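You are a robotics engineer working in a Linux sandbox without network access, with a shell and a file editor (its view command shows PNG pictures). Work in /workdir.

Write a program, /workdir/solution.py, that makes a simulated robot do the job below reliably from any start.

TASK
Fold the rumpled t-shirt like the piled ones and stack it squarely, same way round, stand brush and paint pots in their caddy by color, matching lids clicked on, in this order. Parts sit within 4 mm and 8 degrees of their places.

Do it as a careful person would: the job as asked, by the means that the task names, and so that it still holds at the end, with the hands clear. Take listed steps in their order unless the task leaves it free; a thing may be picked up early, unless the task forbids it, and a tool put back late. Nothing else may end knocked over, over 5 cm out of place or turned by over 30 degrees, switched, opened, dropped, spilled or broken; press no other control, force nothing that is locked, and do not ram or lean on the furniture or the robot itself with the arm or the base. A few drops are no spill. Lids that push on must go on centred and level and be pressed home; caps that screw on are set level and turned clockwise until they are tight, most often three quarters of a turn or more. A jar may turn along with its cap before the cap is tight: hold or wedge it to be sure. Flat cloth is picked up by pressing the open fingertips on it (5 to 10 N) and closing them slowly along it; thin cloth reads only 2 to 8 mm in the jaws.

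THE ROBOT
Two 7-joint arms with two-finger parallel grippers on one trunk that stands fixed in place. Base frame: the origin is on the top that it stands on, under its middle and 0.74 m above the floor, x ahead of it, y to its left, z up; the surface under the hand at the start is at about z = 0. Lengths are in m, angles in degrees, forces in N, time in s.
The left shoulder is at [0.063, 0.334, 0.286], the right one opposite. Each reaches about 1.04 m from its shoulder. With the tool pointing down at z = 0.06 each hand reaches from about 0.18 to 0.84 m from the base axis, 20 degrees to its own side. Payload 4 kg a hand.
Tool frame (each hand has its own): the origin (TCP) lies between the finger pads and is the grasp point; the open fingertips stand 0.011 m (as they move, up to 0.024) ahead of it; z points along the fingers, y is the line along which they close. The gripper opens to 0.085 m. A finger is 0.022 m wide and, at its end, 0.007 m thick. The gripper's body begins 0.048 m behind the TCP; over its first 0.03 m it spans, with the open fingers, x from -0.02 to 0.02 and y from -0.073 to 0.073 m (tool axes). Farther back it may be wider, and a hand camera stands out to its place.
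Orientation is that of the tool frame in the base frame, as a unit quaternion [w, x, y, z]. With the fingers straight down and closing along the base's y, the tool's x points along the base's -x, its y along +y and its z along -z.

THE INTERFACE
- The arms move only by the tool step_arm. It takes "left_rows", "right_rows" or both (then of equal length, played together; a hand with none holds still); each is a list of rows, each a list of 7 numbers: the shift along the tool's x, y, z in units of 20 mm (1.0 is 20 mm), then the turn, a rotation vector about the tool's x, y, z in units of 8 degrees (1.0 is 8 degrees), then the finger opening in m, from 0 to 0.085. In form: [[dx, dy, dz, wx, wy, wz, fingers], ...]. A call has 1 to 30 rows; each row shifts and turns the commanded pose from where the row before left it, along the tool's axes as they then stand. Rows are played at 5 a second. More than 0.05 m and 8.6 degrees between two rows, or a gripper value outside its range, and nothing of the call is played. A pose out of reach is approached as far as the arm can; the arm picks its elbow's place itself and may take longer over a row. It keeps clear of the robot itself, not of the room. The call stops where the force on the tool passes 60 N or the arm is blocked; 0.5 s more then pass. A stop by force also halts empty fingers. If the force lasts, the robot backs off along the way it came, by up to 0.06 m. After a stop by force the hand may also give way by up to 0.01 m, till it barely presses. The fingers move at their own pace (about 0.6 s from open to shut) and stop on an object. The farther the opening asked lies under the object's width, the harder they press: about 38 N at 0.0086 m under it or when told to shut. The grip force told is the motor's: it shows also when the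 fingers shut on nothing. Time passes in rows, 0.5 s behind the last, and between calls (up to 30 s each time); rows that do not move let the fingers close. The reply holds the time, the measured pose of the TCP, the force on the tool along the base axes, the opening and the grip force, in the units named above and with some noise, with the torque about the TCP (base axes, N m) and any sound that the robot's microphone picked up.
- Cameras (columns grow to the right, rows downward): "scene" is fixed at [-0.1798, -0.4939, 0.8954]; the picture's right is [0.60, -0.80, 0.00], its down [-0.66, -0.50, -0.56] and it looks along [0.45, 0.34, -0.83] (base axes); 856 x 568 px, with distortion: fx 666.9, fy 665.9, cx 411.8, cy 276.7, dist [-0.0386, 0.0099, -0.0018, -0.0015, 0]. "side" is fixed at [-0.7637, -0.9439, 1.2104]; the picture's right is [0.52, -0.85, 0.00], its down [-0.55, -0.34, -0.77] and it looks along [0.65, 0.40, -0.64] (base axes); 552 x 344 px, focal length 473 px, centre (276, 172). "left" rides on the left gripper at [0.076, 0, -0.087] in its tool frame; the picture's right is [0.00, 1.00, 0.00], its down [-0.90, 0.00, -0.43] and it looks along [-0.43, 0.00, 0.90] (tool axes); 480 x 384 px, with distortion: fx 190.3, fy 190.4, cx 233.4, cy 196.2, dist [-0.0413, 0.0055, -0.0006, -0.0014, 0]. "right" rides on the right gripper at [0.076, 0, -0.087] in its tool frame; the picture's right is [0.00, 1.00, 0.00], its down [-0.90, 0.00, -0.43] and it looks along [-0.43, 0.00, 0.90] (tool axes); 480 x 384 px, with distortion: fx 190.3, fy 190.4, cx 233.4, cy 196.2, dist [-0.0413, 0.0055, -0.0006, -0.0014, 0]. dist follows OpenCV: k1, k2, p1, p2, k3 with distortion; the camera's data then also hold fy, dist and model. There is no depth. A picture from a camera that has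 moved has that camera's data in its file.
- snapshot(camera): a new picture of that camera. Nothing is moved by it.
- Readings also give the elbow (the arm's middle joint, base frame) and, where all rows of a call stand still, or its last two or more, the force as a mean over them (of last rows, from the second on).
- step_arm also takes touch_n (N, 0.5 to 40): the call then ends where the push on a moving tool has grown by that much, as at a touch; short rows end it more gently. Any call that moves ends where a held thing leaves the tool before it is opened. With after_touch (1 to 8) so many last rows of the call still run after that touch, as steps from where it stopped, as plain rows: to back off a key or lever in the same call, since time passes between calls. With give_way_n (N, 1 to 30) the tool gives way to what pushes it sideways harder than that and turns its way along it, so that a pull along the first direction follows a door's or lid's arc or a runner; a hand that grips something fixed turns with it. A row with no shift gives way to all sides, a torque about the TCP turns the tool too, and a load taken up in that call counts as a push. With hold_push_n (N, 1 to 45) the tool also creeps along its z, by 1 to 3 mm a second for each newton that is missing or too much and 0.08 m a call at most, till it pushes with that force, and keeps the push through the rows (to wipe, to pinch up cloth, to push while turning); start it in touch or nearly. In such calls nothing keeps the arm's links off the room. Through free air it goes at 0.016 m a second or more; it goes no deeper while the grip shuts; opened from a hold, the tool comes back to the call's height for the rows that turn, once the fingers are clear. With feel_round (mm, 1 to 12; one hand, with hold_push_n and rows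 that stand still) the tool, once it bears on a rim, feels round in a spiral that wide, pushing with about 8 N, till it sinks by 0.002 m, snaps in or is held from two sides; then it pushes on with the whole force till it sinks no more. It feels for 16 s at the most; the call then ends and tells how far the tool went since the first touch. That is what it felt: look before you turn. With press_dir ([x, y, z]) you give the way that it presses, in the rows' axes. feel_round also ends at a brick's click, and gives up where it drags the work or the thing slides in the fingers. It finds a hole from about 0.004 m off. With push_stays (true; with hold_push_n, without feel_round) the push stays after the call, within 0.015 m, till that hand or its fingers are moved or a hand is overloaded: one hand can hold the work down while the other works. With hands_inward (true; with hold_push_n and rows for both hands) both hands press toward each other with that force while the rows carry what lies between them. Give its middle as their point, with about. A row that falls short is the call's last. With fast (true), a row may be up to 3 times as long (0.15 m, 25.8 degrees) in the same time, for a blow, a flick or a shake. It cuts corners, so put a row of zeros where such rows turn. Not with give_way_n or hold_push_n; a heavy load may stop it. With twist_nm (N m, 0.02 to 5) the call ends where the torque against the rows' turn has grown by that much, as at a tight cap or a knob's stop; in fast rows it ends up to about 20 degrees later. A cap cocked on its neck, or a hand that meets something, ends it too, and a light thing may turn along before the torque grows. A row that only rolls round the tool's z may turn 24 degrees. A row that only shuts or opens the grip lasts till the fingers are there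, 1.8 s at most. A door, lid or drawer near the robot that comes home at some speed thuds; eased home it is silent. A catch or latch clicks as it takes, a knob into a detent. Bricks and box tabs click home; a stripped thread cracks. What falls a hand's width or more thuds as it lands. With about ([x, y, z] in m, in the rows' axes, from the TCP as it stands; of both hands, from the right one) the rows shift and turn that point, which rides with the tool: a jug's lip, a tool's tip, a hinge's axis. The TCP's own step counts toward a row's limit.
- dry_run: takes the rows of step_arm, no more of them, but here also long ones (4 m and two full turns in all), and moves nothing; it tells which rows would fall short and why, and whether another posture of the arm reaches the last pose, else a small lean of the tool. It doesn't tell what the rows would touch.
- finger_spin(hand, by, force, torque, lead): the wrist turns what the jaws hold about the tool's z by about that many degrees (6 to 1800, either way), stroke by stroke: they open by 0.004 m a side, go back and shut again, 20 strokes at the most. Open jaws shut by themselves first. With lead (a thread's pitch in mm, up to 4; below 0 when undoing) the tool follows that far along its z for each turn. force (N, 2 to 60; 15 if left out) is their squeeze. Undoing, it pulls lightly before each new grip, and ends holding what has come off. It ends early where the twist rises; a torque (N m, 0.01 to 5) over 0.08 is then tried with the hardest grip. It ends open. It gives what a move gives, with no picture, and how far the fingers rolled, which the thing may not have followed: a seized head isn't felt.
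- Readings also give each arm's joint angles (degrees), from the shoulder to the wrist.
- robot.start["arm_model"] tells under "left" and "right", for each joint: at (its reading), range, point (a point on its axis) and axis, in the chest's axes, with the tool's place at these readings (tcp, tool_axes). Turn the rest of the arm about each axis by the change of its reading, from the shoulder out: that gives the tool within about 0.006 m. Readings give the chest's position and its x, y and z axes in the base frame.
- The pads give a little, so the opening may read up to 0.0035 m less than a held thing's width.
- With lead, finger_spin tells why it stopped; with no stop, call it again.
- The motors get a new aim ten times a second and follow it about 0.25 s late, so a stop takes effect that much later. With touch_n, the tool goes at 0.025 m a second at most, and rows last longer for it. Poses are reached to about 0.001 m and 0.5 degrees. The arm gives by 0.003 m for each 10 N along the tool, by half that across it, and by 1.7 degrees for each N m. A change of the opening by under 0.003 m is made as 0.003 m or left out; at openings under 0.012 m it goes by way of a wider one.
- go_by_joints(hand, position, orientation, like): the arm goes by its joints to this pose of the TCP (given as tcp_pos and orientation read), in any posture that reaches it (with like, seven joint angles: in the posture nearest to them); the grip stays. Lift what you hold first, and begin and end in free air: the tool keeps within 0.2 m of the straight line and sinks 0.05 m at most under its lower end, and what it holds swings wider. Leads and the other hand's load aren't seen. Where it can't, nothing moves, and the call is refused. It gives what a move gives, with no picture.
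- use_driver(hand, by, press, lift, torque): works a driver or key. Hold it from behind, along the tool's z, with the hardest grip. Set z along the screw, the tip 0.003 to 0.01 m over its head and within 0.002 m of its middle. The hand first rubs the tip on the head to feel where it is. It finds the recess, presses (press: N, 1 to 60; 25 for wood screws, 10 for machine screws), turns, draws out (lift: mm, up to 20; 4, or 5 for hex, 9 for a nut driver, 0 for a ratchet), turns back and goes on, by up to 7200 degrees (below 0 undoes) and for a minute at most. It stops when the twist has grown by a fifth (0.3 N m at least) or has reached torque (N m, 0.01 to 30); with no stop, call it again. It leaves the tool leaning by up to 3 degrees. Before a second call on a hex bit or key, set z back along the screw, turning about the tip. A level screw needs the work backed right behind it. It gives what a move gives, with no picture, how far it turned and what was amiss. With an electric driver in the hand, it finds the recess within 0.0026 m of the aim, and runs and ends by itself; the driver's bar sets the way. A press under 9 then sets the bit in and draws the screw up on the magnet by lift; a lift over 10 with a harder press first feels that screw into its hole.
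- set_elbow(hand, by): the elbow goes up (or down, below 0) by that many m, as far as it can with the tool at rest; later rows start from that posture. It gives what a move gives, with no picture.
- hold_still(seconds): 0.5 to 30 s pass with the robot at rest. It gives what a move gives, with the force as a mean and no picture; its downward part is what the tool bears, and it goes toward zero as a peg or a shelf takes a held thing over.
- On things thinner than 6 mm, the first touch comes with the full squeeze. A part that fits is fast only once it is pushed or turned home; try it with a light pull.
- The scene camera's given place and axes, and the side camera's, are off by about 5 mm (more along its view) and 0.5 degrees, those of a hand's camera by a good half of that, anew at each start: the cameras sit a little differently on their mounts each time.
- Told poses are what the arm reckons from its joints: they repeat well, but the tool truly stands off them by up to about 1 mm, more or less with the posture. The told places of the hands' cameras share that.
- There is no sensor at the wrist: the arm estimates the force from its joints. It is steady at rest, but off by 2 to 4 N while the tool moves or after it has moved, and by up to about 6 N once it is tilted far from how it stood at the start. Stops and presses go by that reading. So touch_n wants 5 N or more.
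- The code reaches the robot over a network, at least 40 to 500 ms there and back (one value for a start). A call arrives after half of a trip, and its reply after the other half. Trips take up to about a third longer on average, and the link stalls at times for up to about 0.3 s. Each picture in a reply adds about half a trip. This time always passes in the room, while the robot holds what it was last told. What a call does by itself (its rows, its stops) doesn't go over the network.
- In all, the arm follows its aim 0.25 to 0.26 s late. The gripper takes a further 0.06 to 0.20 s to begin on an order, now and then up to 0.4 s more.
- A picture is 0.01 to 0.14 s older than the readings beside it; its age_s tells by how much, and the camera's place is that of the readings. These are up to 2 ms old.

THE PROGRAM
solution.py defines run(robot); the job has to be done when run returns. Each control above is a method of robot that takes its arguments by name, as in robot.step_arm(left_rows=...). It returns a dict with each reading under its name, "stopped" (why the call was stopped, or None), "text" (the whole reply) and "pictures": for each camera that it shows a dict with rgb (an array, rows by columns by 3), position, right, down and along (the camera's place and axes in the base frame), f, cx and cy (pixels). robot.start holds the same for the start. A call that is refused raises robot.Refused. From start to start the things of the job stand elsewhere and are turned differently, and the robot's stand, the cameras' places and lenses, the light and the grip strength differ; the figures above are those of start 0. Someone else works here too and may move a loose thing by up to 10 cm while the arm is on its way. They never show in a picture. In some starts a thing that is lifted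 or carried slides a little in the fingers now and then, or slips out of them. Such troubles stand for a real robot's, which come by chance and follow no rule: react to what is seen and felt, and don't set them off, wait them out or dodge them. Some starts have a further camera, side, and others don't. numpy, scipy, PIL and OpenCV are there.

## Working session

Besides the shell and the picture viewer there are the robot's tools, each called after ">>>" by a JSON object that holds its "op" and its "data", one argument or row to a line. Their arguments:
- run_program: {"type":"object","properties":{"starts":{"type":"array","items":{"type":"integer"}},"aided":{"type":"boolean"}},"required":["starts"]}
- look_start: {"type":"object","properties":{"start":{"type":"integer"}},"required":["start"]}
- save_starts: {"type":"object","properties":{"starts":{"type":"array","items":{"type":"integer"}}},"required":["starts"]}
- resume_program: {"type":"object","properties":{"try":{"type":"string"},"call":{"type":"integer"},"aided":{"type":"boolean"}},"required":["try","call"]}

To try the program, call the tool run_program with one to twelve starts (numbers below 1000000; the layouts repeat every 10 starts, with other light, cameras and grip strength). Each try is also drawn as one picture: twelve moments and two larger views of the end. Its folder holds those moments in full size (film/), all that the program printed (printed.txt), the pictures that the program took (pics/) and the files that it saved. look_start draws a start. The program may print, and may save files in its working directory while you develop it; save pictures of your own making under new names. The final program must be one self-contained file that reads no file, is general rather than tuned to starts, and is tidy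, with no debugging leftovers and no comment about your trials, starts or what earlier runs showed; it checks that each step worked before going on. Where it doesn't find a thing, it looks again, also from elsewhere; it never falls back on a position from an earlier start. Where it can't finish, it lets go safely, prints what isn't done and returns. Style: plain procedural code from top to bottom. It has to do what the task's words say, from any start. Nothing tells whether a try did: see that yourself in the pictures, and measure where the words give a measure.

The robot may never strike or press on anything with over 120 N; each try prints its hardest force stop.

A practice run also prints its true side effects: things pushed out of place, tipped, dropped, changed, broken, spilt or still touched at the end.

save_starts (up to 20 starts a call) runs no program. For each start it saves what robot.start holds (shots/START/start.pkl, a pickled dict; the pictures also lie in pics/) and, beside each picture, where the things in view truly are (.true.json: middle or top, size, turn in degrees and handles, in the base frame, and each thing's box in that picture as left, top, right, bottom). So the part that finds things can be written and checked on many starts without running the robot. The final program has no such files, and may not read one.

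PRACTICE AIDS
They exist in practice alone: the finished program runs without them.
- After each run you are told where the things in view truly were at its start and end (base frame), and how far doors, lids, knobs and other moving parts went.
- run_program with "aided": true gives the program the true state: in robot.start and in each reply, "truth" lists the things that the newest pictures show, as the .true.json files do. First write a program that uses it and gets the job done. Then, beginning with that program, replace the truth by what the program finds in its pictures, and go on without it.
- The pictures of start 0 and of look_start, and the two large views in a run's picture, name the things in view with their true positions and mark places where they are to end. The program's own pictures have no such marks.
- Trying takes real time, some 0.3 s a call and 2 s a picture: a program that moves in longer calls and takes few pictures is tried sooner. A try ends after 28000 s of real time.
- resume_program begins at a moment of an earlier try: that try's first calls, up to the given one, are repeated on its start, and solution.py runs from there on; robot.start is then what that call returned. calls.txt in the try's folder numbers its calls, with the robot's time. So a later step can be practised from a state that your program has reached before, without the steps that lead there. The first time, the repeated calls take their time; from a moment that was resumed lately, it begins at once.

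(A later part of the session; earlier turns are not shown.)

View /workdir/v/sc0.png

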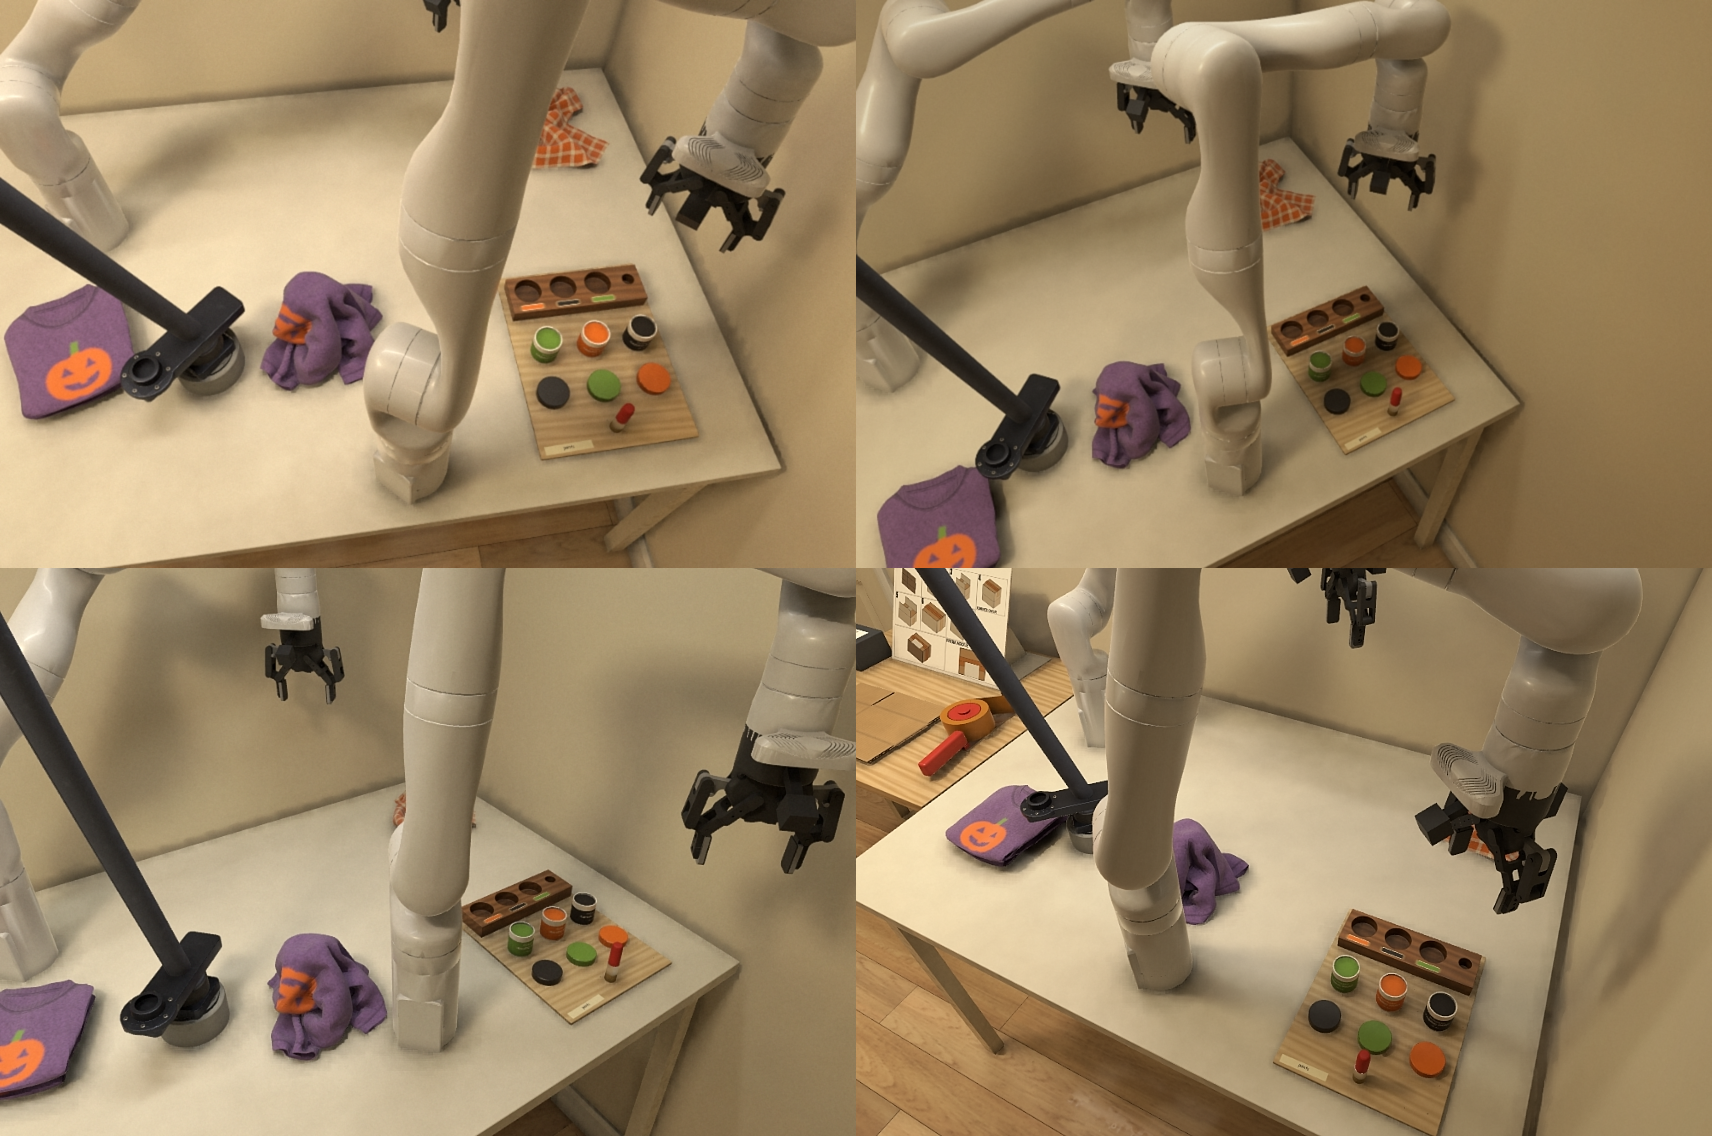

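View /workdir/v/sc1.png

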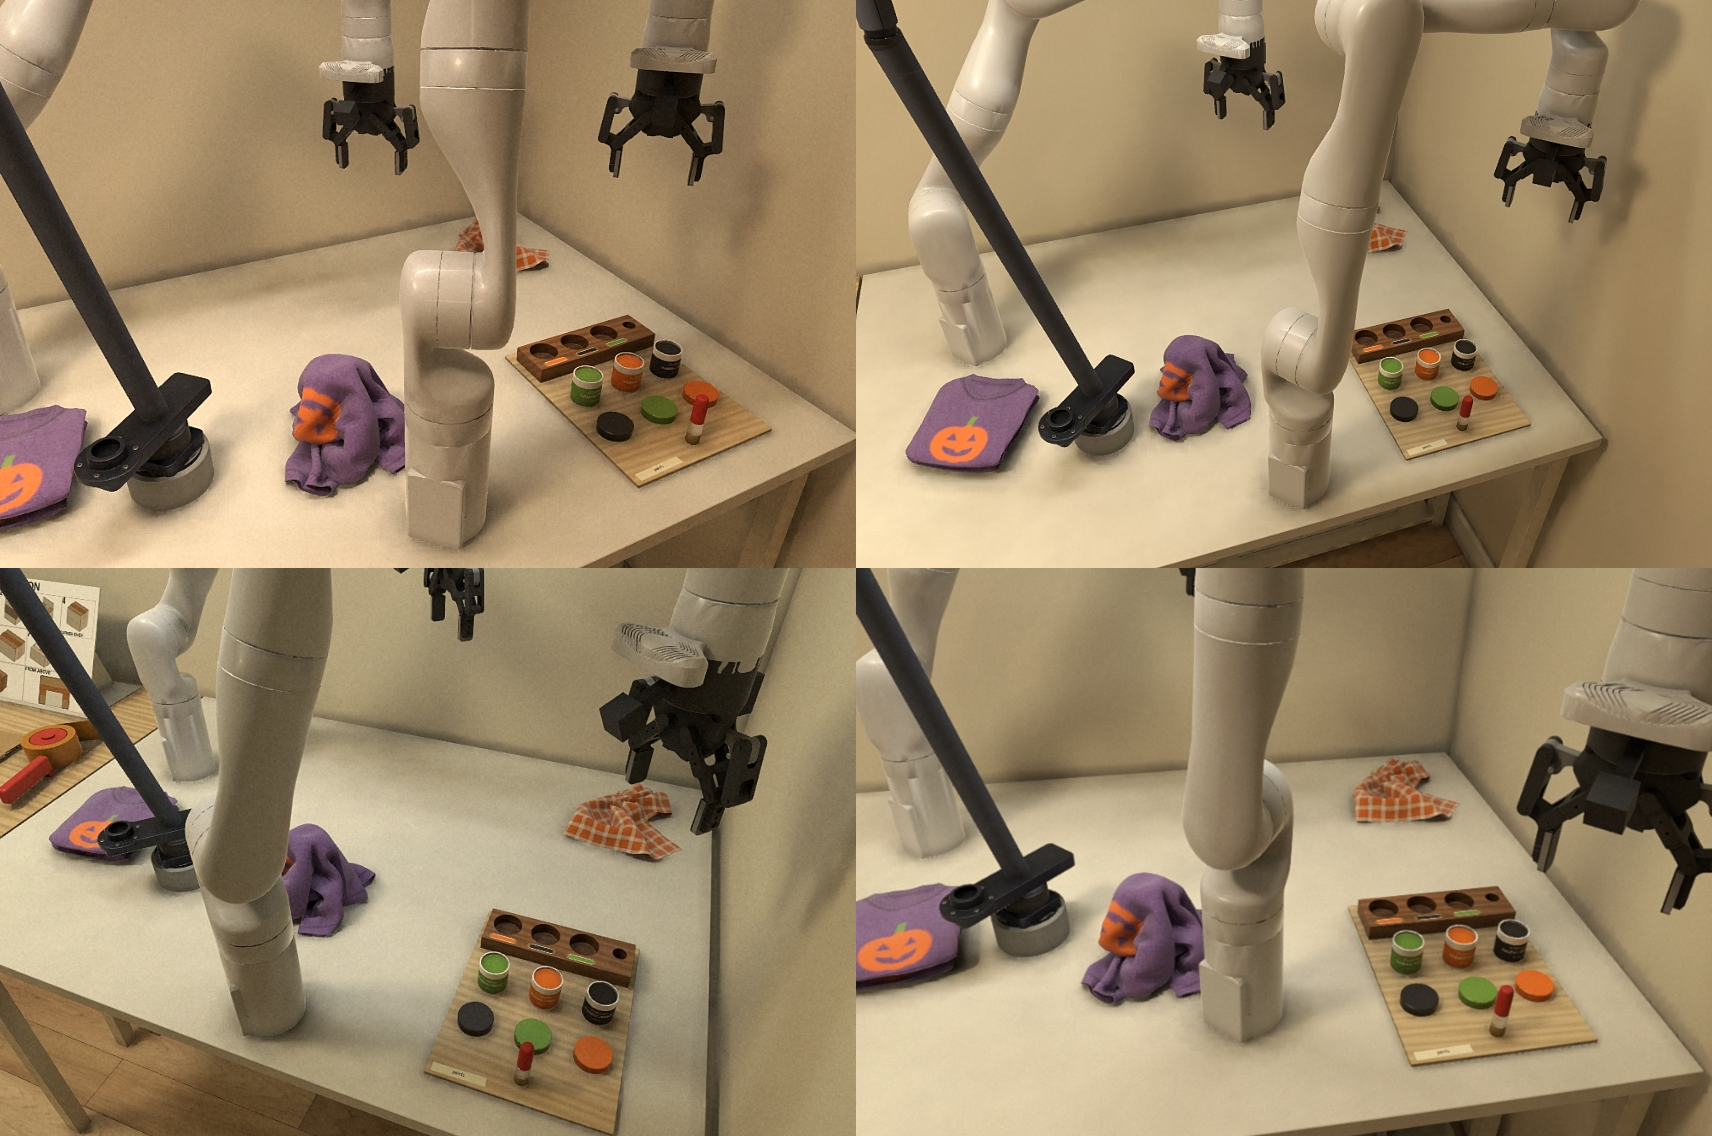

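View /workdir/v/sc2.png

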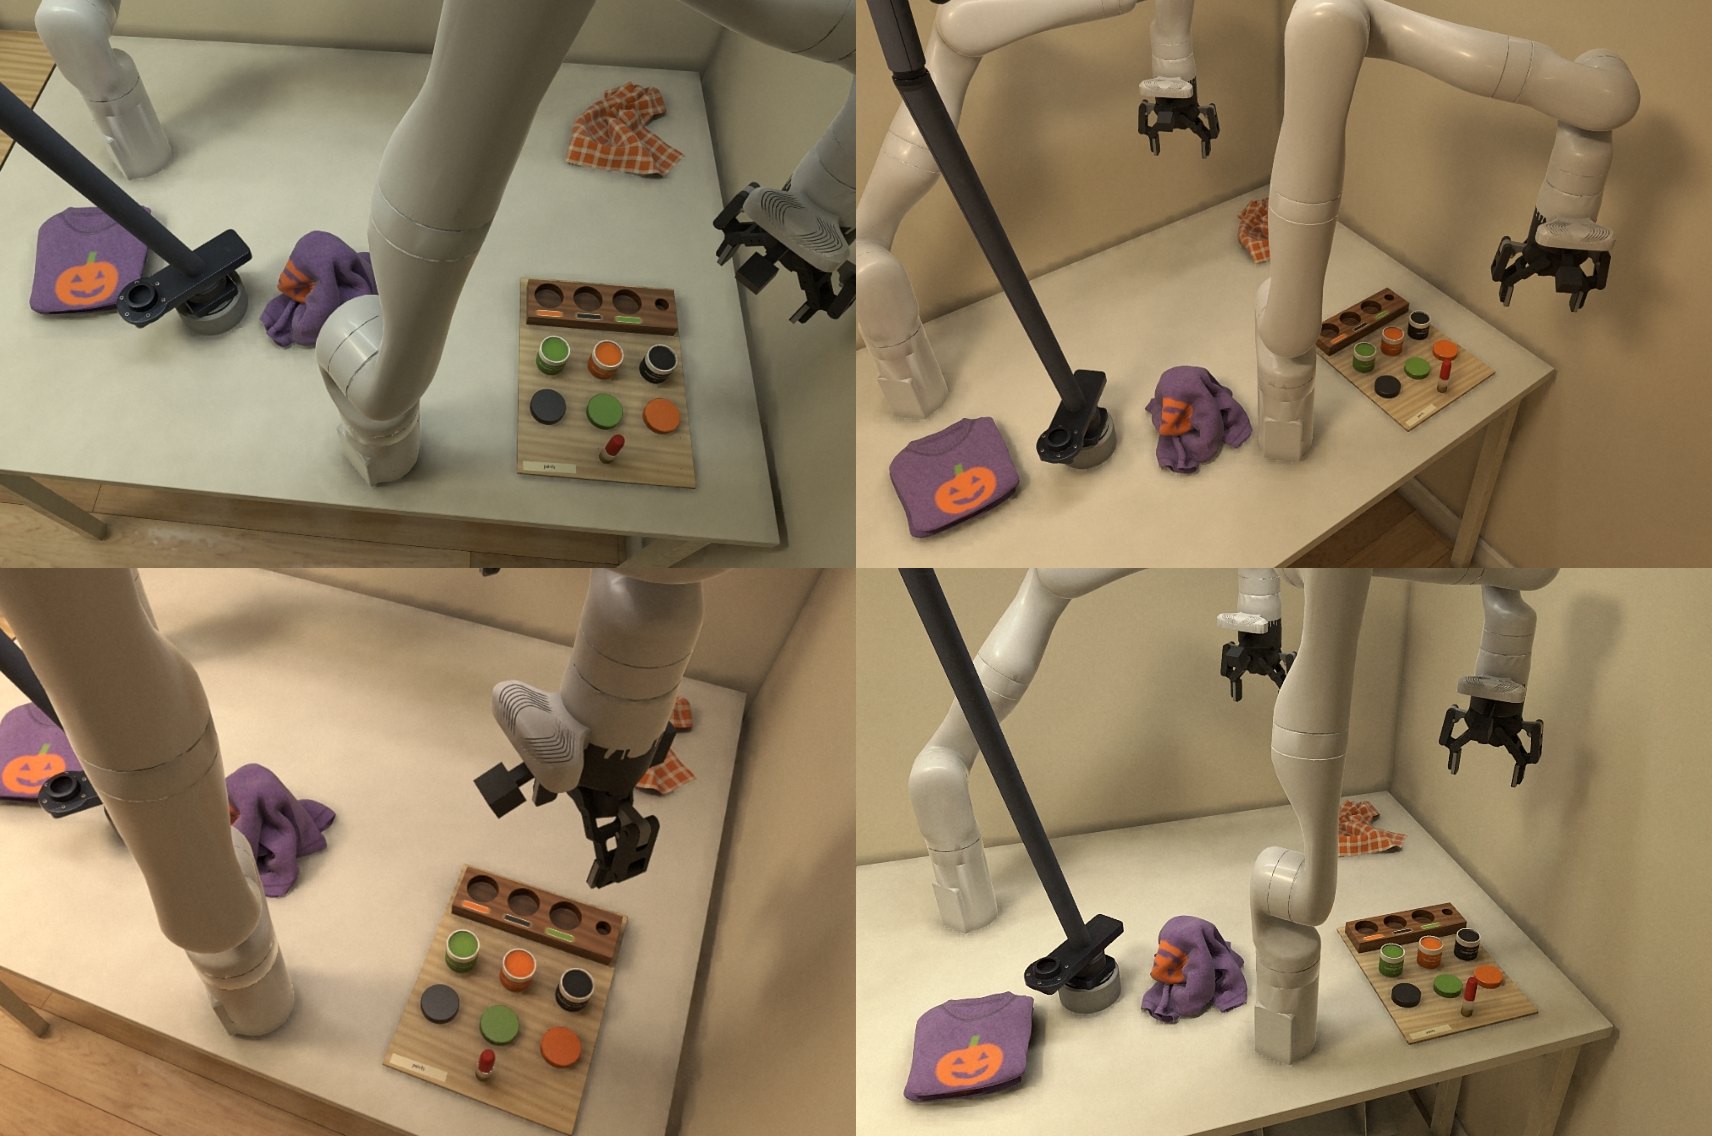

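```bash
cd /workdir; python3 -c "
import json,glob,pickle
import numpy as np
for i in range(20):
    T={}
    for f in glob.glob(f'shots/{i}/pics/*.true.json'):
        for t in json.load(open(f))['things']: T[t['name']]=t
    d=pickle.load(open(f'shots/{i}/start.pkl','rb'))
    print('START',i,list(d['pictures']),d['left_tcp_pos'],d['right_tcp_pos'],d['left_orientation'],d['right_orientation'], d['chest position'], np.round(d['pictures']['scene']['position'],2), d['pictures']['scene']['f'], d['pictures']['left']['f'])
    for n in sorted(T):
        t=T[n]
        if i<10 or 'shirt' in n or 'board' in n: print('   ',n,t['centre'],t.get('yaw'),t.get('own_corners',''),t.get('neck',''),t.get('lies_open',''))
"
```

```text
START 0 ['scene', 'right', 'left', 'side'] [0.54, -0.0652, 0.2888] [0.4123, -0.4729, 0.286] [0.001, 0.0, 1.0, 0.0] [0.002, 0.0, 1.0, -0.001] [-0.0001, 0.0002, 0.2858] [-0.18 -0.49  0.9 ] 666.9 190.3
    black paint pot [0.415, -0.486, 0.028] -45.0   
    black pot lid [0.262, -0.429, 0.012] -45.0   
    green paint pot [0.313, -0.384, 0.028] -45.0   
    green pot lid [0.316, -0.483, 0.012] -45.0   
    orange napkin [0.737, -0.148, 0.014] None [[0.801, -0.157, 0.001], [0.782, -0.065, 0.004], [0.633, -0.167, 0.001], [0.773, -0.258, 0.001]]  0.34
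    orange paint pot [0.364, -0.435, 0.028] -45.0   
    orange pot lid [0.37, -0.537, 0.012] -45.0   
    paint board [0.357, -0.442, 0.003] -45.0   
    paint caddy [0.428, -0.371, 0.018] -45.0   
    purple t-shirt [0.14, -0.099, 0.032] None [[0.094, -0.18, 0.004], [0.162, -0.13, 0.001], [0.242, -0.096, 0.003], [0.052, -0.063, 0.009]] [0.165, -0.012, 0.01] 0.22
    stencil brush [0.272, -0.527, 0.042] -45.0   
START 1 ['scene', 'right', 'left', 'side'] [0.4525, -0.0831, 0.3477] [0.4155, -0.4699, 0.3353] [0.0, 0.0, 1.0, 0.0] [0.0, -0.001, 1.0, -0.001] [0.0001, 0.0001, 0.2858] [-0.48 -0.55  1.16] 754.9 190.3
    black paint pot [0.38, -0.521, 0.028] -45.0   
    black pot lid [0.227, -0.465, 0.012] -45.0   
    green paint pot [0.278, -0.419, 0.028] -45.0   
    green pot lid [0.281, -0.518, 0.012] -45.0   
    orange napkin [0.701, -0.183, 0.014] None [[0.766, -0.192, 0.001], [0.746, -0.101, 0.004], [0.598, -0.202, 0.001], [0.738, -0.294, 0.001]]  0.34
    orange paint pot [0.329, -0.47, 0.028] -45.0   
    orange pot lid [0.334, -0.572, 0.012] -45.0   
    paint board [0.322, -0.477, 0.003] -45.0   
    paint caddy [0.392, -0.407, 0.018] -45.0   
    purple t-shirt [0.104, -0.134, 0.032] None [[0.059, -0.216, 0.004], [0.127, -0.165, 0.001], [0.207, -0.132, 0.003], [0.017, -0.099, 0.009]] [0.129, -0.047, 0.01] 0.22
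    stencil brush [0.237, -0.562, 0.042] -45.0   
START 2 ['scene', 'right', 'left', 'side'] [0.5434, -0.0074, 0.3049] [0.0692, -0.6798, 0.3313] [0.0, 0.0, 1.0, 0.0] [0.0, 0.0, 1.0, 0.0] [0.0, 0.0, 0.2859] [-0.56 -0.43  0.71] 629.9 190.3
    black paint pot [0.344, -0.556, 0.028] -45.0   
    black pot lid [0.192, -0.5, 0.012] -45.0   
    green paint pot [0.243, -0.455, 0.028] -45.0   
    green pot lid [0.245, -0.554, 0.012] -45.0   
    orange napkin [0.666, -0.219, 0.014] None [[0.731, -0.228, 0.001], [0.711, -0.136, 0.004], [0.562, -0.237, 0.001], [0.702, -0.329, 0.001]]  0.34
    orange paint pot [0.293, -0.506, 0.028] -45.0   
    orange pot lid [0.299, -0.607, 0.012] -45.0   
    paint board [0.286, -0.513, 0.003] -45.0   
    purple t-shirt [0.069, -0.169, 0.032] None [[0.023, -0.251, 0.004], [0.091, -0.201, 0.001], [0.172, -0.167, 0.003], [-0.018, -0.134, 0.009]] [0.094, -0.082, 0.01] 0.22
    stencil brush [0.202, -0.598, 0.042] -45.0   
START 3 ['scene', 'right', 'left', 'side'] [0.4551, -0.0637, 0.3727] [0.4137, -0.5382, 0.3047] [0.0, 0.0, 1.0, 0.0] [-0.001, 0.0, 1.0, 0.001] [-0.0001, -0.0, 0.2859] [ 0.06 -0.87  0.78] 585.0 190.3
    black paint pot [0.415, -0.556, 0.028] -45.0   
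    black pot lid [0.262, -0.5, 0.012] -45.0   
    green paint pot [0.313, -0.455, 0.028] -45.0   
    green pot lid [0.316, -0.554, 0.012] -45.0   
    orange paint pot [0.364, -0.506, 0.028] -45.0   
    orange pot lid [0.37, -0.607, 0.012] -45.0   
    paint board [0.357, -0.513, 0.003] -45.0   
    paint caddy [0.428, -0.442, 0.018] -45.0   
    purple t-shirt [0.14, -0.169, 0.032] None [[0.094, -0.251, 0.004], [0.162, -0.201, 0.001], [0.242, -0.167, 0.003], [0.052, -0.134, 0.009]] [0.165, -0.082, 0.01] 0.22
    stencil brush [0.272, -0.598, 0.042] -45.0   
START 4 ['scene', 'right', 'left', 'side'] [0.4513, -0.0865, 0.2629] [0.4064, -0.4959, 0.3141] [0.0, 0.0, 1.0, -0.001] [0.001, 0.0, 1.0, -0.001] [-0.0, 0.0001, 0.2856] [-0.48 -0.49  0.62] 698.5 190.3
    black paint pot [0.415, -0.556, 0.028] -45.0   
    black pot lid [0.262, -0.5, 0.012] -45.0   
    green paint pot [0.313, -0.455, 0.028] -45.0   
    green pot lid [0.316, -0.554, 0.012] -45.0   
    orange napkin [0.737, -0.219, 0.014] None [[0.801, -0.228, 0.001], [0.782, -0.136, 0.004], [0.633, -0.237, 0.001], [0.773, -0.329, 0.001]]  0.34
    orange paint pot [0.364, -0.506, 0.028] -45.0   
    orange pot lid [0.37, -0.607, 0.012] -45.0   
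    paint board [0.357, -0.513, 0.003] -45.0   
    paint caddy [0.428, -0.442, 0.018] -45.0   
    purple t-shirt [0.14, -0.169, 0.032] None [[0.094, -0.251, 0.004], [0.162, -0.201, 0.001], [0.242, -0.167, 0.003], [0.052, -0.134, 0.009]] [0.165, -0.082, 0.01] 0.22
    stencil brush [0.272, -0.598, 0.042] -45.0   
START 5 ['scene', 'right', 'left', 'side'] [0.4593, -0.0254, 0.3713] [0.4052, -0.5501, 0.3727] [0.001, -0.001, 1.0, -0.001] [0.0, 0.0, 1.0, 0.0] [-0.0, 0.0, 0.2856] [-0.59 -0.63  0.99] 754.9 190.3
    black paint pot [0.415, -0.486, 0.028] -45.0   
    black pot lid [0.262, -0.429, 0.012] -45.0   
    green paint pot [0.313, -0.384, 0.028] -45.0   
    green pot lid [0.316, -0.483, 0.012] -45.0   
    orange paint pot [0.364, -0.435, 0.028] -45.0   
    orange pot lid [0.37, -0.537, 0.012] -45.0   
    paint board [0.357, -0.442, 0.003] -45.0   
    paint caddy [0.428, -0.371, 0.018] -45.0   
    purple t-shirt [0.14, -0.099, 0.032] None [[0.094, -0.18, 0.004], [0.162, -0.13, 0.001], [0.242, -0.096, 0.003], [0.052, -0.063, 0.009]] [0.165, -0.012, 0.01] 0.22
    stencil brush [0.272, -0.527, 0.042] -45.0   
START 6 ['scene', 'right', 'left', 'side'] [0.4577, -0.0471, 0.3727] [0.4439, -0.5326, 0.366] [0.0, 0.0, 1.0, -0.001] [0.001, 0.0, 1.0, 0.0] [0.0001, -0.0001, 0.2857] [ 0.02 -0.88  0.7 ] 631.8 190.3
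    black paint pot [0.45, -0.521, 0.028] -45.0   
    black pot lid [0.298, -0.465, 0.012] -45.0   
    green paint pot [0.349, -0.419, 0.028] -45.0   
    green pot lid [0.351, -0.518, 0.012] -45.0   
    orange paint pot [0.4, -0.47, 0.028] -45.0   
    orange pot lid [0.405, -0.572, 0.012] -45.0   
    paint board [0.392, -0.477, 0.003] -45.0   
    paint caddy [0.463, -0.407, 0.018] -45.0   
    purple t-shirt [0.175, -0.134, 0.032] None [[0.129, -0.216, 0.004], [0.197, -0.165, 0.001], [0.278, -0.132, 0.003], [0.088, -0.099, 0.009]] [0.2, -0.047, 0.01] 0.22
    stencil brush [0.308, -0.562, 0.042] -45.0   
START 7 ['scene', 'right', 'left', 'side'] [0.3684, -0.0747, 0.3603] [0.0654, -0.6798, 0.3448] [0.0, 0.0, 1.0, 0.0] [0.0, 0.0, 1.0, 0.0] [0.0002, -0.0001, 0.2859] [-0.44 -0.74  0.66] 736.6 190.3
    black paint pot [0.344, -0.556, 0.028] -45.0   
    black pot lid [0.192, -0.5, 0.012] -45.0   
    green paint pot [0.243, -0.455, 0.028] -45.0   
    green pot lid [0.245, -0.554, 0.012] -45.0   
    orange paint pot [0.293, -0.506, 0.028] -45.0   
    orange pot lid [0.299, -0.607, 0.012] -45.0   
    paint board [0.286, -0.513, 0.003] -45.0   
    purple t-shirt [0.069, -0.169, 0.032] None [[0.023, -0.251, 0.004], [0.091, -0.201, 0.001], [0.172, -0.167, 0.003], [-0.018, -0.134, 0.009]] [0.094, -0.082, 0.01] 0.22
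    stencil brush [0.202, -0.598, 0.042] -45.0   
START 8 ['scene', 'right', 'left', 'side'] [0.4585, -0.0332, 0.3726] [0.4205, -0.5258, 0.286] [0.0, 0.0, 1.0, 0.0] [-0.001, 0.0, 1.0, 0.0] [-0.0001, 0.0001, 0.2856] [-0.09 -0.59  0.9 ] 703.1 190.3
    black paint pot [0.415, -0.486, 0.028] -45.0   
    black pot lid [0.262, -0.429, 0.012] -45.0   
    green paint pot [0.313, -0.384, 0.028] -45.0   
    green pot lid [0.316, -0.483, 0.012] -45.0   
    orange paint pot [0.364, -0.435, 0.028] -45.0   
    orange pot lid [0.37, -0.537, 0.012] -45.0   
    paint board [0.357, -0.442, 0.003] -45.0   
    paint caddy [0.428, -0.371, 0.018] -45.0   
    purple t-shirt [0.14, -0.099, 0.032] None [[0.094, -0.18, 0.004], [0.162, -0.13, 0.001], [0.242, -0.096, 0.003], [0.052, -0.063, 0.009]] [0.165, -0.012, 0.01] 0.22
    stencil brush [0.272, -0.527, 0.042] -45.0   
START 9 ['scene', 'right', 'left', 'side'] [0.4521, -0.0829, 0.3203] [0.0668, -0.68, 0.343] [0.0, 0.0, 1.0, 0.0] [0.0, -0.002, 1.0, 0.0] [0.0001, 0.0, 0.2859] [-0.77 -0.42  1.02] 754.9 190.3
    black paint pot [0.344, -0.556, 0.028] -45.0   
    black pot lid [0.192, -0.5, 0.012] -45.0   
    green paint pot [0.243, -0.455, 0.028] -45.0   
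    green pot lid [0.245, -0.554, 0.012] -45.0   
    orange napkin [0.666, -0.219, 0.014] None [[0.731, -0.228, 0.001], [0.711, -0.136, 0.004], [0.562, -0.237, 0.001], [0.702, -0.329, 0.001]]  0.34
    orange paint pot [0.293, -0.506, 0.028] -45.0   
    orange pot lid [0.299, -0.607, 0.012] -45.0   
    paint board [0.286, -0.513, 0.003] -45.0   
    purple t-shirt [0.069, -0.169, 0.032] None [[0.023, -0.251, 0.004], [0.091, -0.201, 0.001], [0.172, -0.167, 0.003], [-0.018, -0.134, 0.009]] [0.094, -0.082, 0.01] 0.22
    stencil brush [0.202, -0.598, 0.042] -45.0   
START 10 ['scene', 'right', 'left', 'side'] [0.4542, -0.0742, 0.3729] [0.3587, -0.457, 0.3584] [0.001, -0.001, 1.0, -0.001] [0.0, 0.0, 1.0, 0.0] [-0.0, 0.0, 0.2857] [ 0.09 -0.73  0.87] 745.6 190.3
    paint board [0.357, -0.442, 0.003] -45.0   
    purple t-shirt [0.14, -0.099, 0.032] None [[0.094, -0.18, 0.004], [0.162, -0.13, 0.001], [0.242, -0.096, 0.003], [0.052, -0.063, 0.009]] [0.165, -0.012, 0.01] 0.22
START 11 ['scene', 'right', 'left', 'side'] [0.4542, -0.0724, 0.3728] [0.3749, -0.5025, 0.3584] [0.0, 0.0, 1.0, 0.0] [0.0, 0.0, 1.0, 0.0] [-0.0001, 0.0002, 0.2858] [-0.7  -0.7   0.86] 754.9 190.3
    paint board [0.322, -0.477, 0.003] -45.0   
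    purple t-shirt [0.104, -0.134, 0.032] None [[0.059, -0.216, 0.004], [0.127, -0.165, 0.001], [0.207, -0.132, 0.003], [0.017, -0.099, 0.009]] [0.129, -0.047, 0.01] 0.22
START 12 ['scene', 'right', 'left', 'side'] [0.4596, -0.0084, 0.3722] [0.0689, -0.6801, 0.3123] [0.0, 0.0, 1.0, 0.0] [0.0, 0.0, 1.0, 0.0] [-0.0003, -0.0, 0.2857] [-0.54 -0.47  0.7 ] 629.2 190.3
    paint board [0.286, -0.513, 0.003] -45.0   
    purple t-shirt [0.069, -0.169, 0.032] None [[0.023, -0.251, 0.004], [0.091, -0.201, 0.001], [0.172, -0.167, 0.003], [-0.018, -0.134, 0.009]] [0.094, -0.082, 0.01] 0.22
START 13 ['scene', 'right', 'left', 'side'] [0.4574, -0.0494, 0.3726] [0.4141, -0.5415, 0.2905] [0.0, 0.0, 1.0, 0.0] [-0.001, 0.001, 1.0, 0.0] [-0.0, 0.0, 0.2856] [-0.35 -0.44  0.81] 684.4 190.3
    paint board [0.357, -0.513, 0.003] -45.0   
    purple t-shirt [0.14, -0.169, 0.032] None [[0.094, -0.251, 0.004], [0.162, -0.201, 0.001], [0.242, -0.167, 0.003], [0.052, -0.134, 0.009]] [0.165, -0.082, 0.01] 0.22
START 14 ['scene', 'right', 'left', 'side'] [0.4579, -0.0461, 0.3728] [0.3586, -0.5172, 0.3329] [0.0, 0.0, 1.0, 0.0] [0.001, 0.003, 1.0, 0.001] [0.0, -0.0, 0.2858] [-0.44 -0.42  0.71] 698.3 190.3
    paint board [0.357, -0.513, 0.003] -45.0   
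    purple t-shirt [0.14, -0.169, 0.032] None [[0.094, -0.251, 0.004], [0.162, -0.201, 0.001], [0.242, -0.167, 0.003], [0.052, -0.134, 0.009]] [0.165, -0.082, 0.01] 0.22
START 15 ['scene', 'right', 'left', 'side'] [0.4595, -0.0077, 0.3677] [0.4474, -0.4945, 0.2927] [0.0, 0.0, 1.0, 0.0] [0.0, 0.001, 1.0, 0.0] [0.0, -0.0, 0.2858] [-0.37 -0.51  0.73] 754.9 190.3
    paint board [0.357, -0.442, 0.003] -45.0   
    purple t-shirt [0.14, -0.099, 0.032] None [[0.094, -0.18, 0.004], [0.162, -0.13, 0.001], [0.242, -0.096, 0.003], [0.052, -0.063, 0.009]] [0.165, -0.012, 0.01] 0.22
START 16 ['scene', 'right', 'left', 'side'] [0.3697, -0.0696, 0.3716] [0.4191, -0.625, 0.2741] [0.0, 0.0, 1.0, -0.001] [0.0, 0.0, 1.0, 0.0] [0.0002, 0.0002, 0.2859] [-0.34 -0.67  1.17] 754.9 190.3
    paint board [0.392, -0.477, 0.003] -45.0   
    purple t-shirt [0.175, -0.134, 0.032] None [[0.129, -0.216, 0.004], [0.197, -0.165, 0.001], [0.278, -0.132, 0.003], [0.088, -0.099, 0.009]] [0.2, -0.047, 0.01] 0.22
START 17 ['scene', 'right', 'left', 'side'] [0.4592, -0.0302, 0.3727] [0.0645, -0.68, 0.3427] [0.0, -0.001, 1.0, 0.0] [0.0, 0.0, 1.0, 0.0] [-0.0002, 0.0, 0.2859] [-0.37 -0.36  0.92] 649.0 190.3
    paint board [0.286, -0.513, 0.003] -45.0   
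    purple t-shirt [0.069, -0.169, 0.032] None [[0.023, -0.251, 0.004], [0.091, -0.201, 0.001], [0.172, -0.167, 0.003], [-0.018, -0.134, 0.009]] [0.094, -0.082, 0.01] 0.22
START 18 ['scene', 'right', 'left', 'side'] [0.4588, -0.0339, 0.3724] [0.4232, -0.4625, 0.3641] [0.0, 0.0, 1.0, 0.0] [0.0, 0.0, 1.0, 0.0] [-0.0002, 0.0, 0.2857] [ 0.81 -0.14  0.88] 754.9 190.3
    paint board [0.357, -0.442, 0.003] -45.0   
    purple t-shirt [0.14, -0.099, 0.032] None [[0.094, -0.18, 0.004], [0.162, -0.13, 0.001], [0.242, -0.096, 0.003], [0.052, -0.063, 0.009]] [0.165, -0.012, 0.01] 0.22
START 19 ['scene', 'right', 'left', 'side'] [0.4556, -0.0599, 0.3733] [0.0675, -0.6806, 0.362] [0.001, 0.0, 1.0, 0.0] [0.0, 0.0, 1.0, 0.0] [-0.0001, -0.0, 0.2857] [-0.45 -0.55  0.8 ] 657.6 190.3
    purple t-shirt [0.069, -0.169, 0.032] None [[0.023, -0.251, 0.004], [0.091, -0.201, 0.001], [0.172, -0.167, 0.003], [-0.018, -0.134, 0.009]] [0.094, -0.082, 0.01] 0.22
```

>>> {"op": "look_start", "data": {
  "start": 5
}}

```text
time_s: 0.0
left_tcp_pos: [0.4593, -0.0254, 0.3713]
left_orientation: [0.001, -0.001, 1.0, -0.001]
left_wrist_force: [0.0, 0.0, 0.0]
left_ft_torque: [0.0, 0.0, 0.0]
left_opening: 0.0852
left_gripper_force: 0.1
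left_joint angles: [40.9, 31.9, -1.3, 51.2, 0.7, 96.8, 138.0]
left_elbow: [0.231, 0.1892, 0.643]
right_tcp_pos: [0.4052, -0.5501, 0.3727]
right_orientation: [0.0, 0.0, 1.0, 0.0]
right_wrist_force: [0.0, 0.0, 0.0]
right_ft_torque: [0.0, 0.0, 0.0]
right_opening: 0.0852
right_gripper_force: 0.1
right_joint angles: [-8.8, 13.8, 32.0, 80.2, -7.3, 88.0, -139.7]
right_elbow: [0.1611, -0.3521, 0.6941]
chest position: [-0.0, 0.0, 0.2856]
chest axes: [[1.0, 0.0, 0.0], [0.0, 1.0, 0.0], [0.0, 0.0, 1.0]]
pictures: runs/002_start5/pics/000_scene.png, runs/002_start5/pics/000_right.png, runs/002_start5/pics/000_left.png, runs/002_start5/pics/000_side.png
```

```bash
cd /workdir; python3 -c "
import cv2, numpy as np
ims=[cv2.resize(cv2.imread(f'shots/{i}/pics/000_side.png'),(828,516),interpolation=cv2.INTER_CUBIC) for i in [0,2,3,6]]
cv2.imwrite(f'v/sd.png',np.vstack([np.hstack(ims[:2]),np.hstack(ims[2:])]))
ims=[cv2.imread(f'shots/{i}/pics/000_scene.png') for i in [18,13,16,17]]
cv2.imwrite(f'v/sc3.png',np.vstack([np.hstack(ims[:2]),np.hstack(ims[2:])]))
"
```

```text
(no output)
```

View /workdir/v/sd.png

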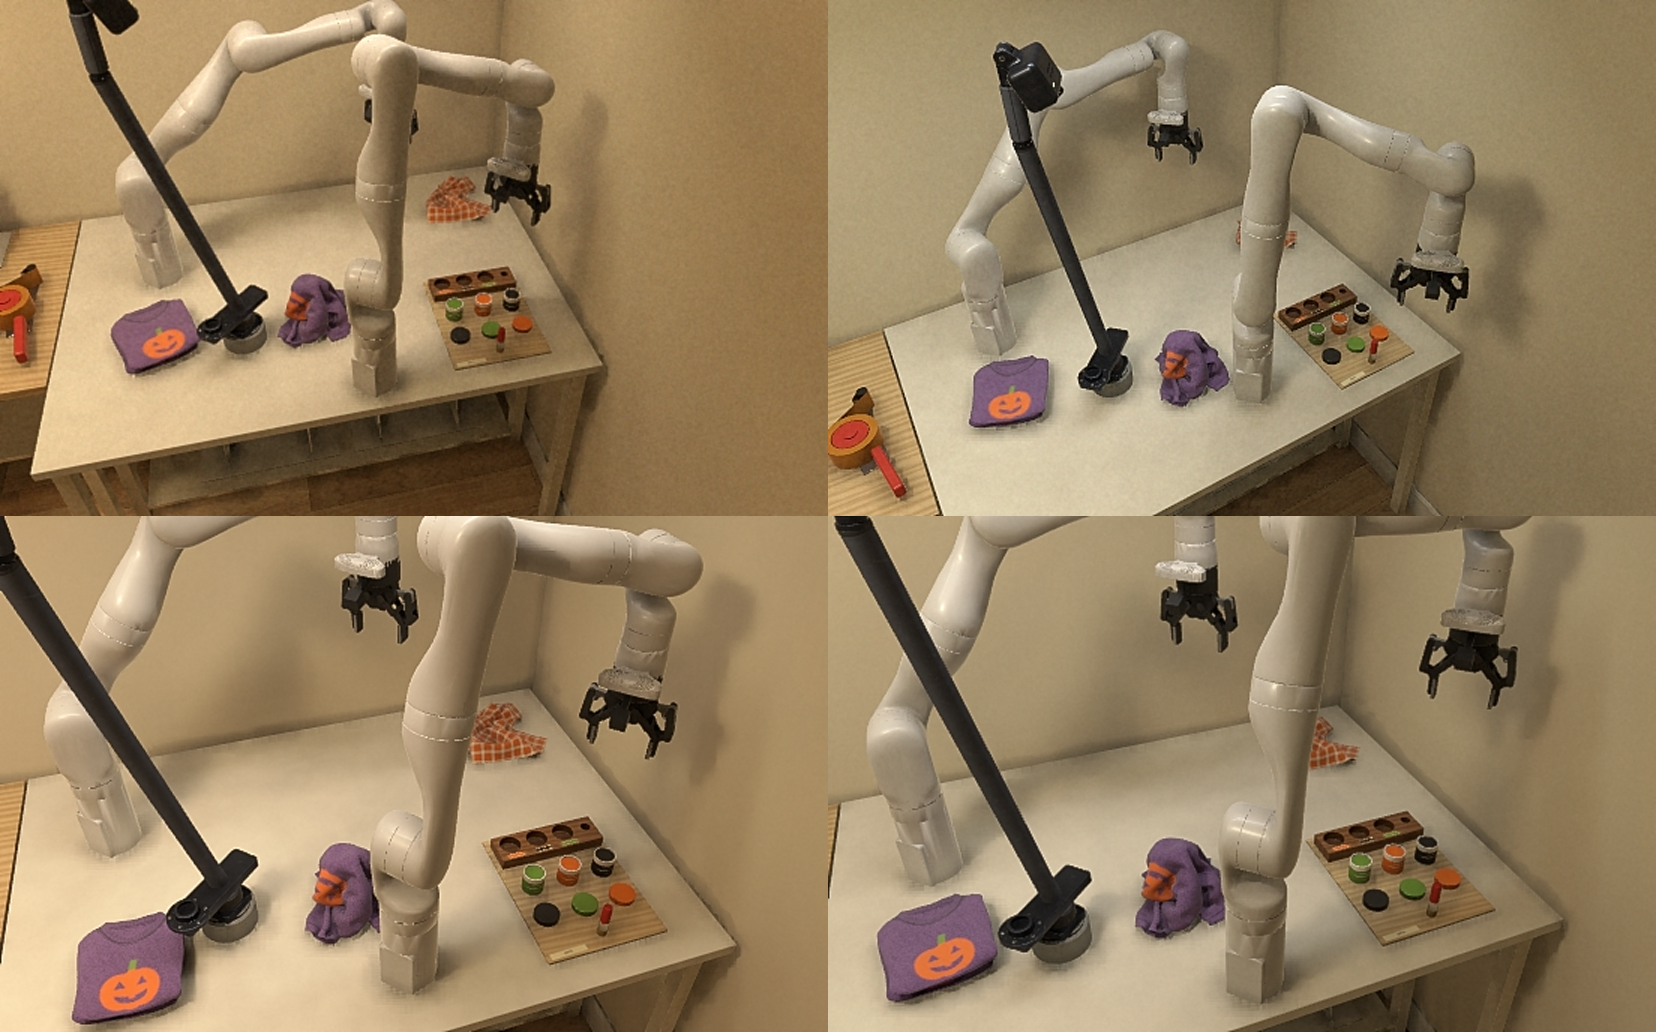

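View /workdir/v/sc3.png

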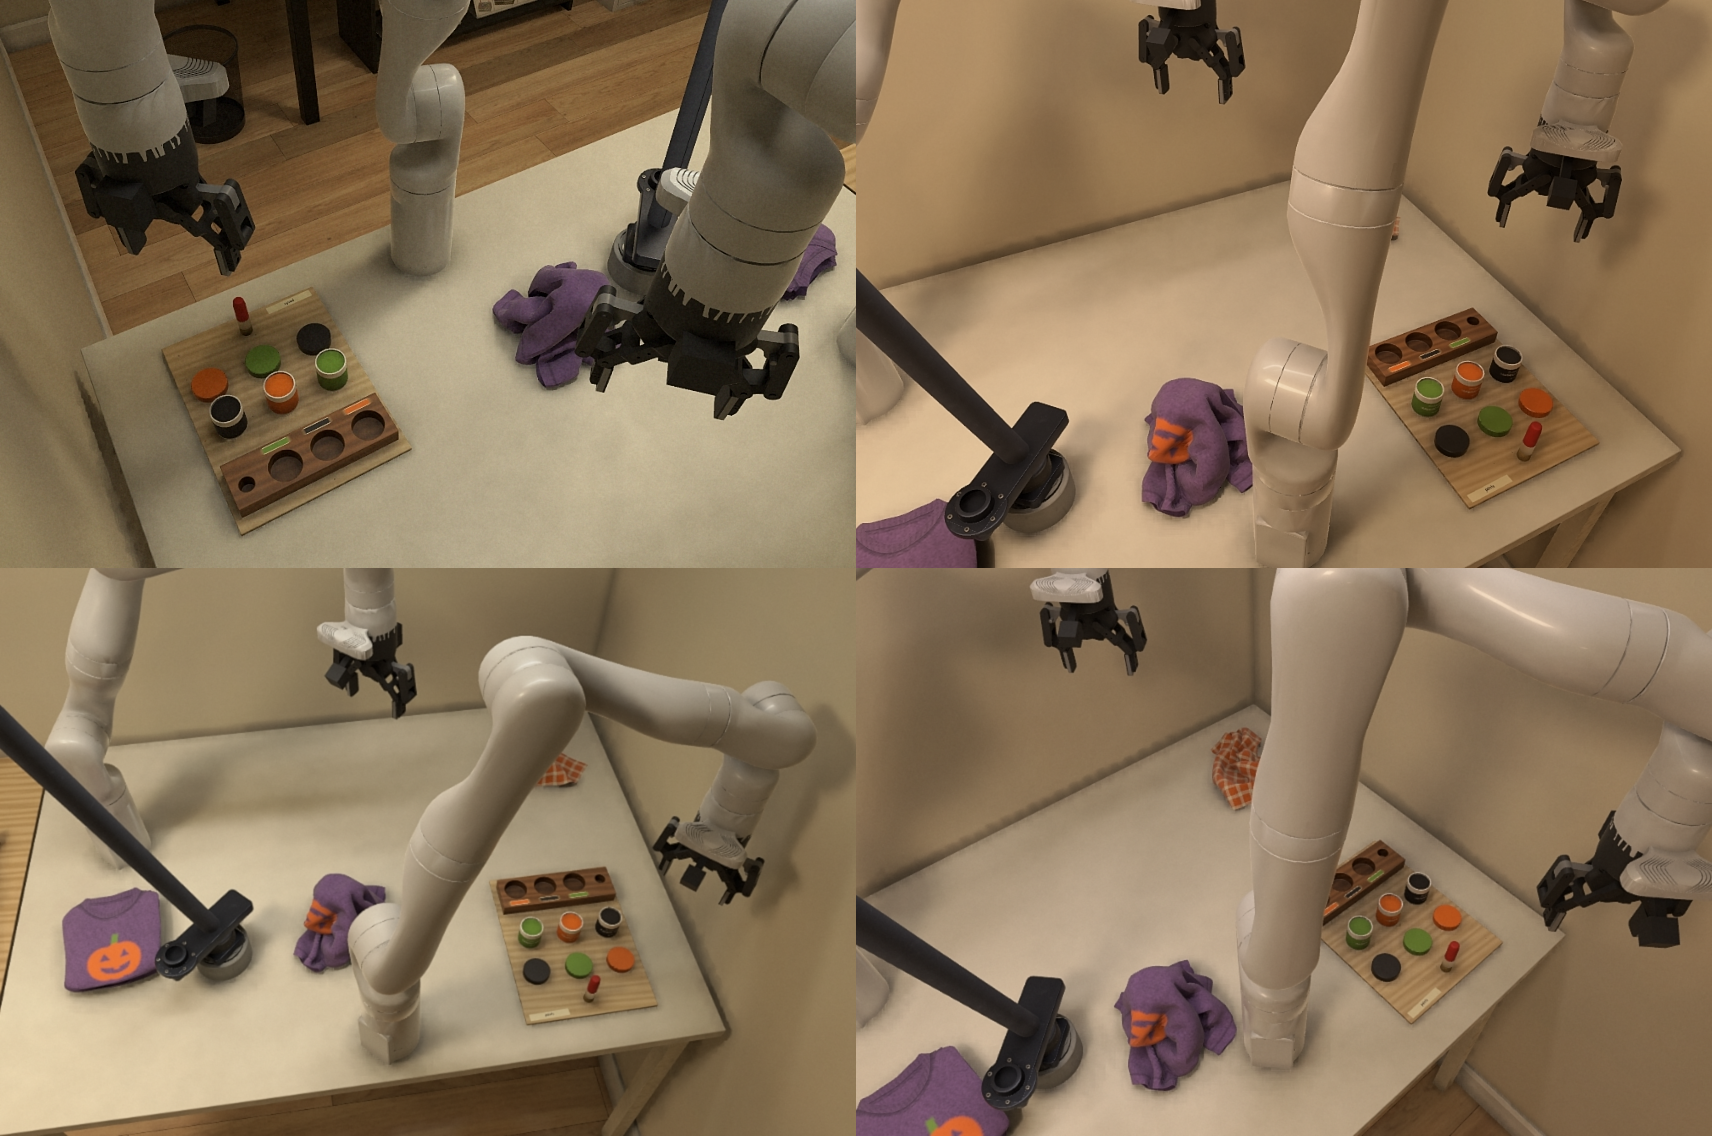

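View /workdir/runs/002_start5/pics/000_scene.png

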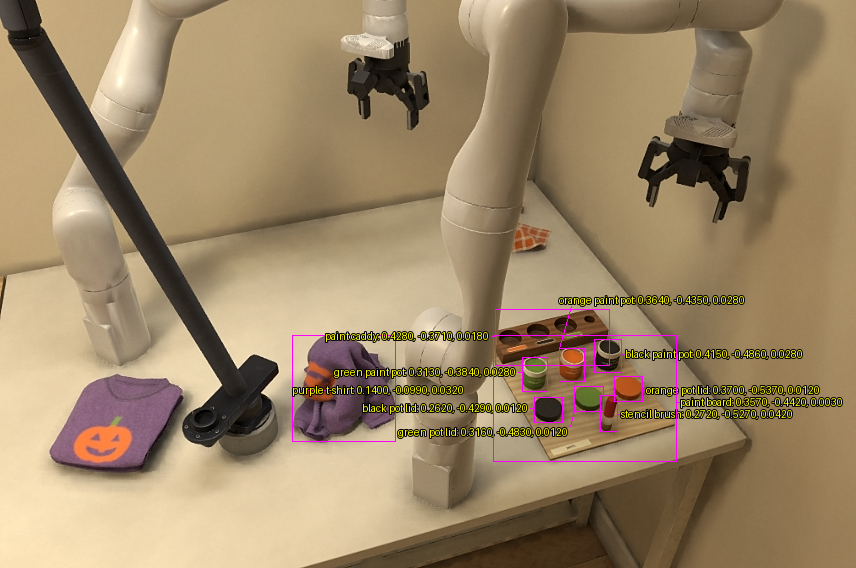

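```bash
cd /workdir; cat > lib.py <<'EOF'
import numpy as np, cv2, json, pickle
def project(cam, P):
    P=np.asarray(P,float)-np.asarray(cam['position'])
    z=P@np.asarray(cam['along']); x=P@np.asarray(cam['right'])/z; y=P@np.asarray(cam['down'])/z
    k1,k2,p1,p2,k3=cam.get('dist',[0]*5)
    r2=x*x+y*y; k=1+r2*(k1+r2*(k2+r2*k3))
    xd=x*k+2*p1*x*y+p2*(r2+2*x*x); yd=y*k+p1*(r2+2*y*y)+2*p2*x*y
    return np.stack([cam['f']*xd+cam['cx'], cam.get('fy',cam['f'])*yd+cam['cy']],-1), z
def topdown(cam,x0,x1,y0,y1,res,z=0):
    xs=np.arange(x1,x0,-res); ys=np.arange(y1,y0,-res)
    X,Y=np.meshgrid(xs,ys,indexing='ij')
    uv,d=project(cam,np.stack([X,Y,np.full_like(X,z)],-1))
    uv[d<0.02]=-10
    return cv2.remap(cam['rgb'],uv[...,0].astype('f'),uv[...,1].astype('f'),cv2.INTER_CUBIC)
def grid(im,x0,x1,y0,y1,res,step=0.1):
    im=im.copy()
    for x in np.arange(np.ceil(x0/step)*step,x1,step):
        r=int((x1-x)/res); cv2.line(im,(0,r),(im.shape[1],r),(0,255,255),1); cv2.putText(im,f'{x:.2f}',(2,r-2),0,0.4,(255,255,255),1)
    for y in np.arange(np.ceil(y0/step)*step,y1,step):
        c=int((y1-y)/res); cv2.line(im,(c,0),(c,im.shape[0]),(0,255,255),1); cv2.putText(im,f'{y:.2f}',(c+2,12),0,0.4,(255,255,255),1)
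    return im
def load(png):
    c=json.load(open(png[:-4]+'.json')); c['rgb']=cv2.imread(png)[...,::-1].copy(); return c
def save(name,rgb): cv2.imwrite(name,rgb[...,::-1])
EOF
python3 -c "
from lib import *
o=[]
for s in (0,2):
    c=load(f'shots/{s}/pics/000_side.png')
    a=(-0.8,1.0,-0.9,0.8,0.002)
    o.append(grid(topdown(c,*a),*a))
save('v/td.png',np.hstack(o))
"
```

```text
(no output)
```

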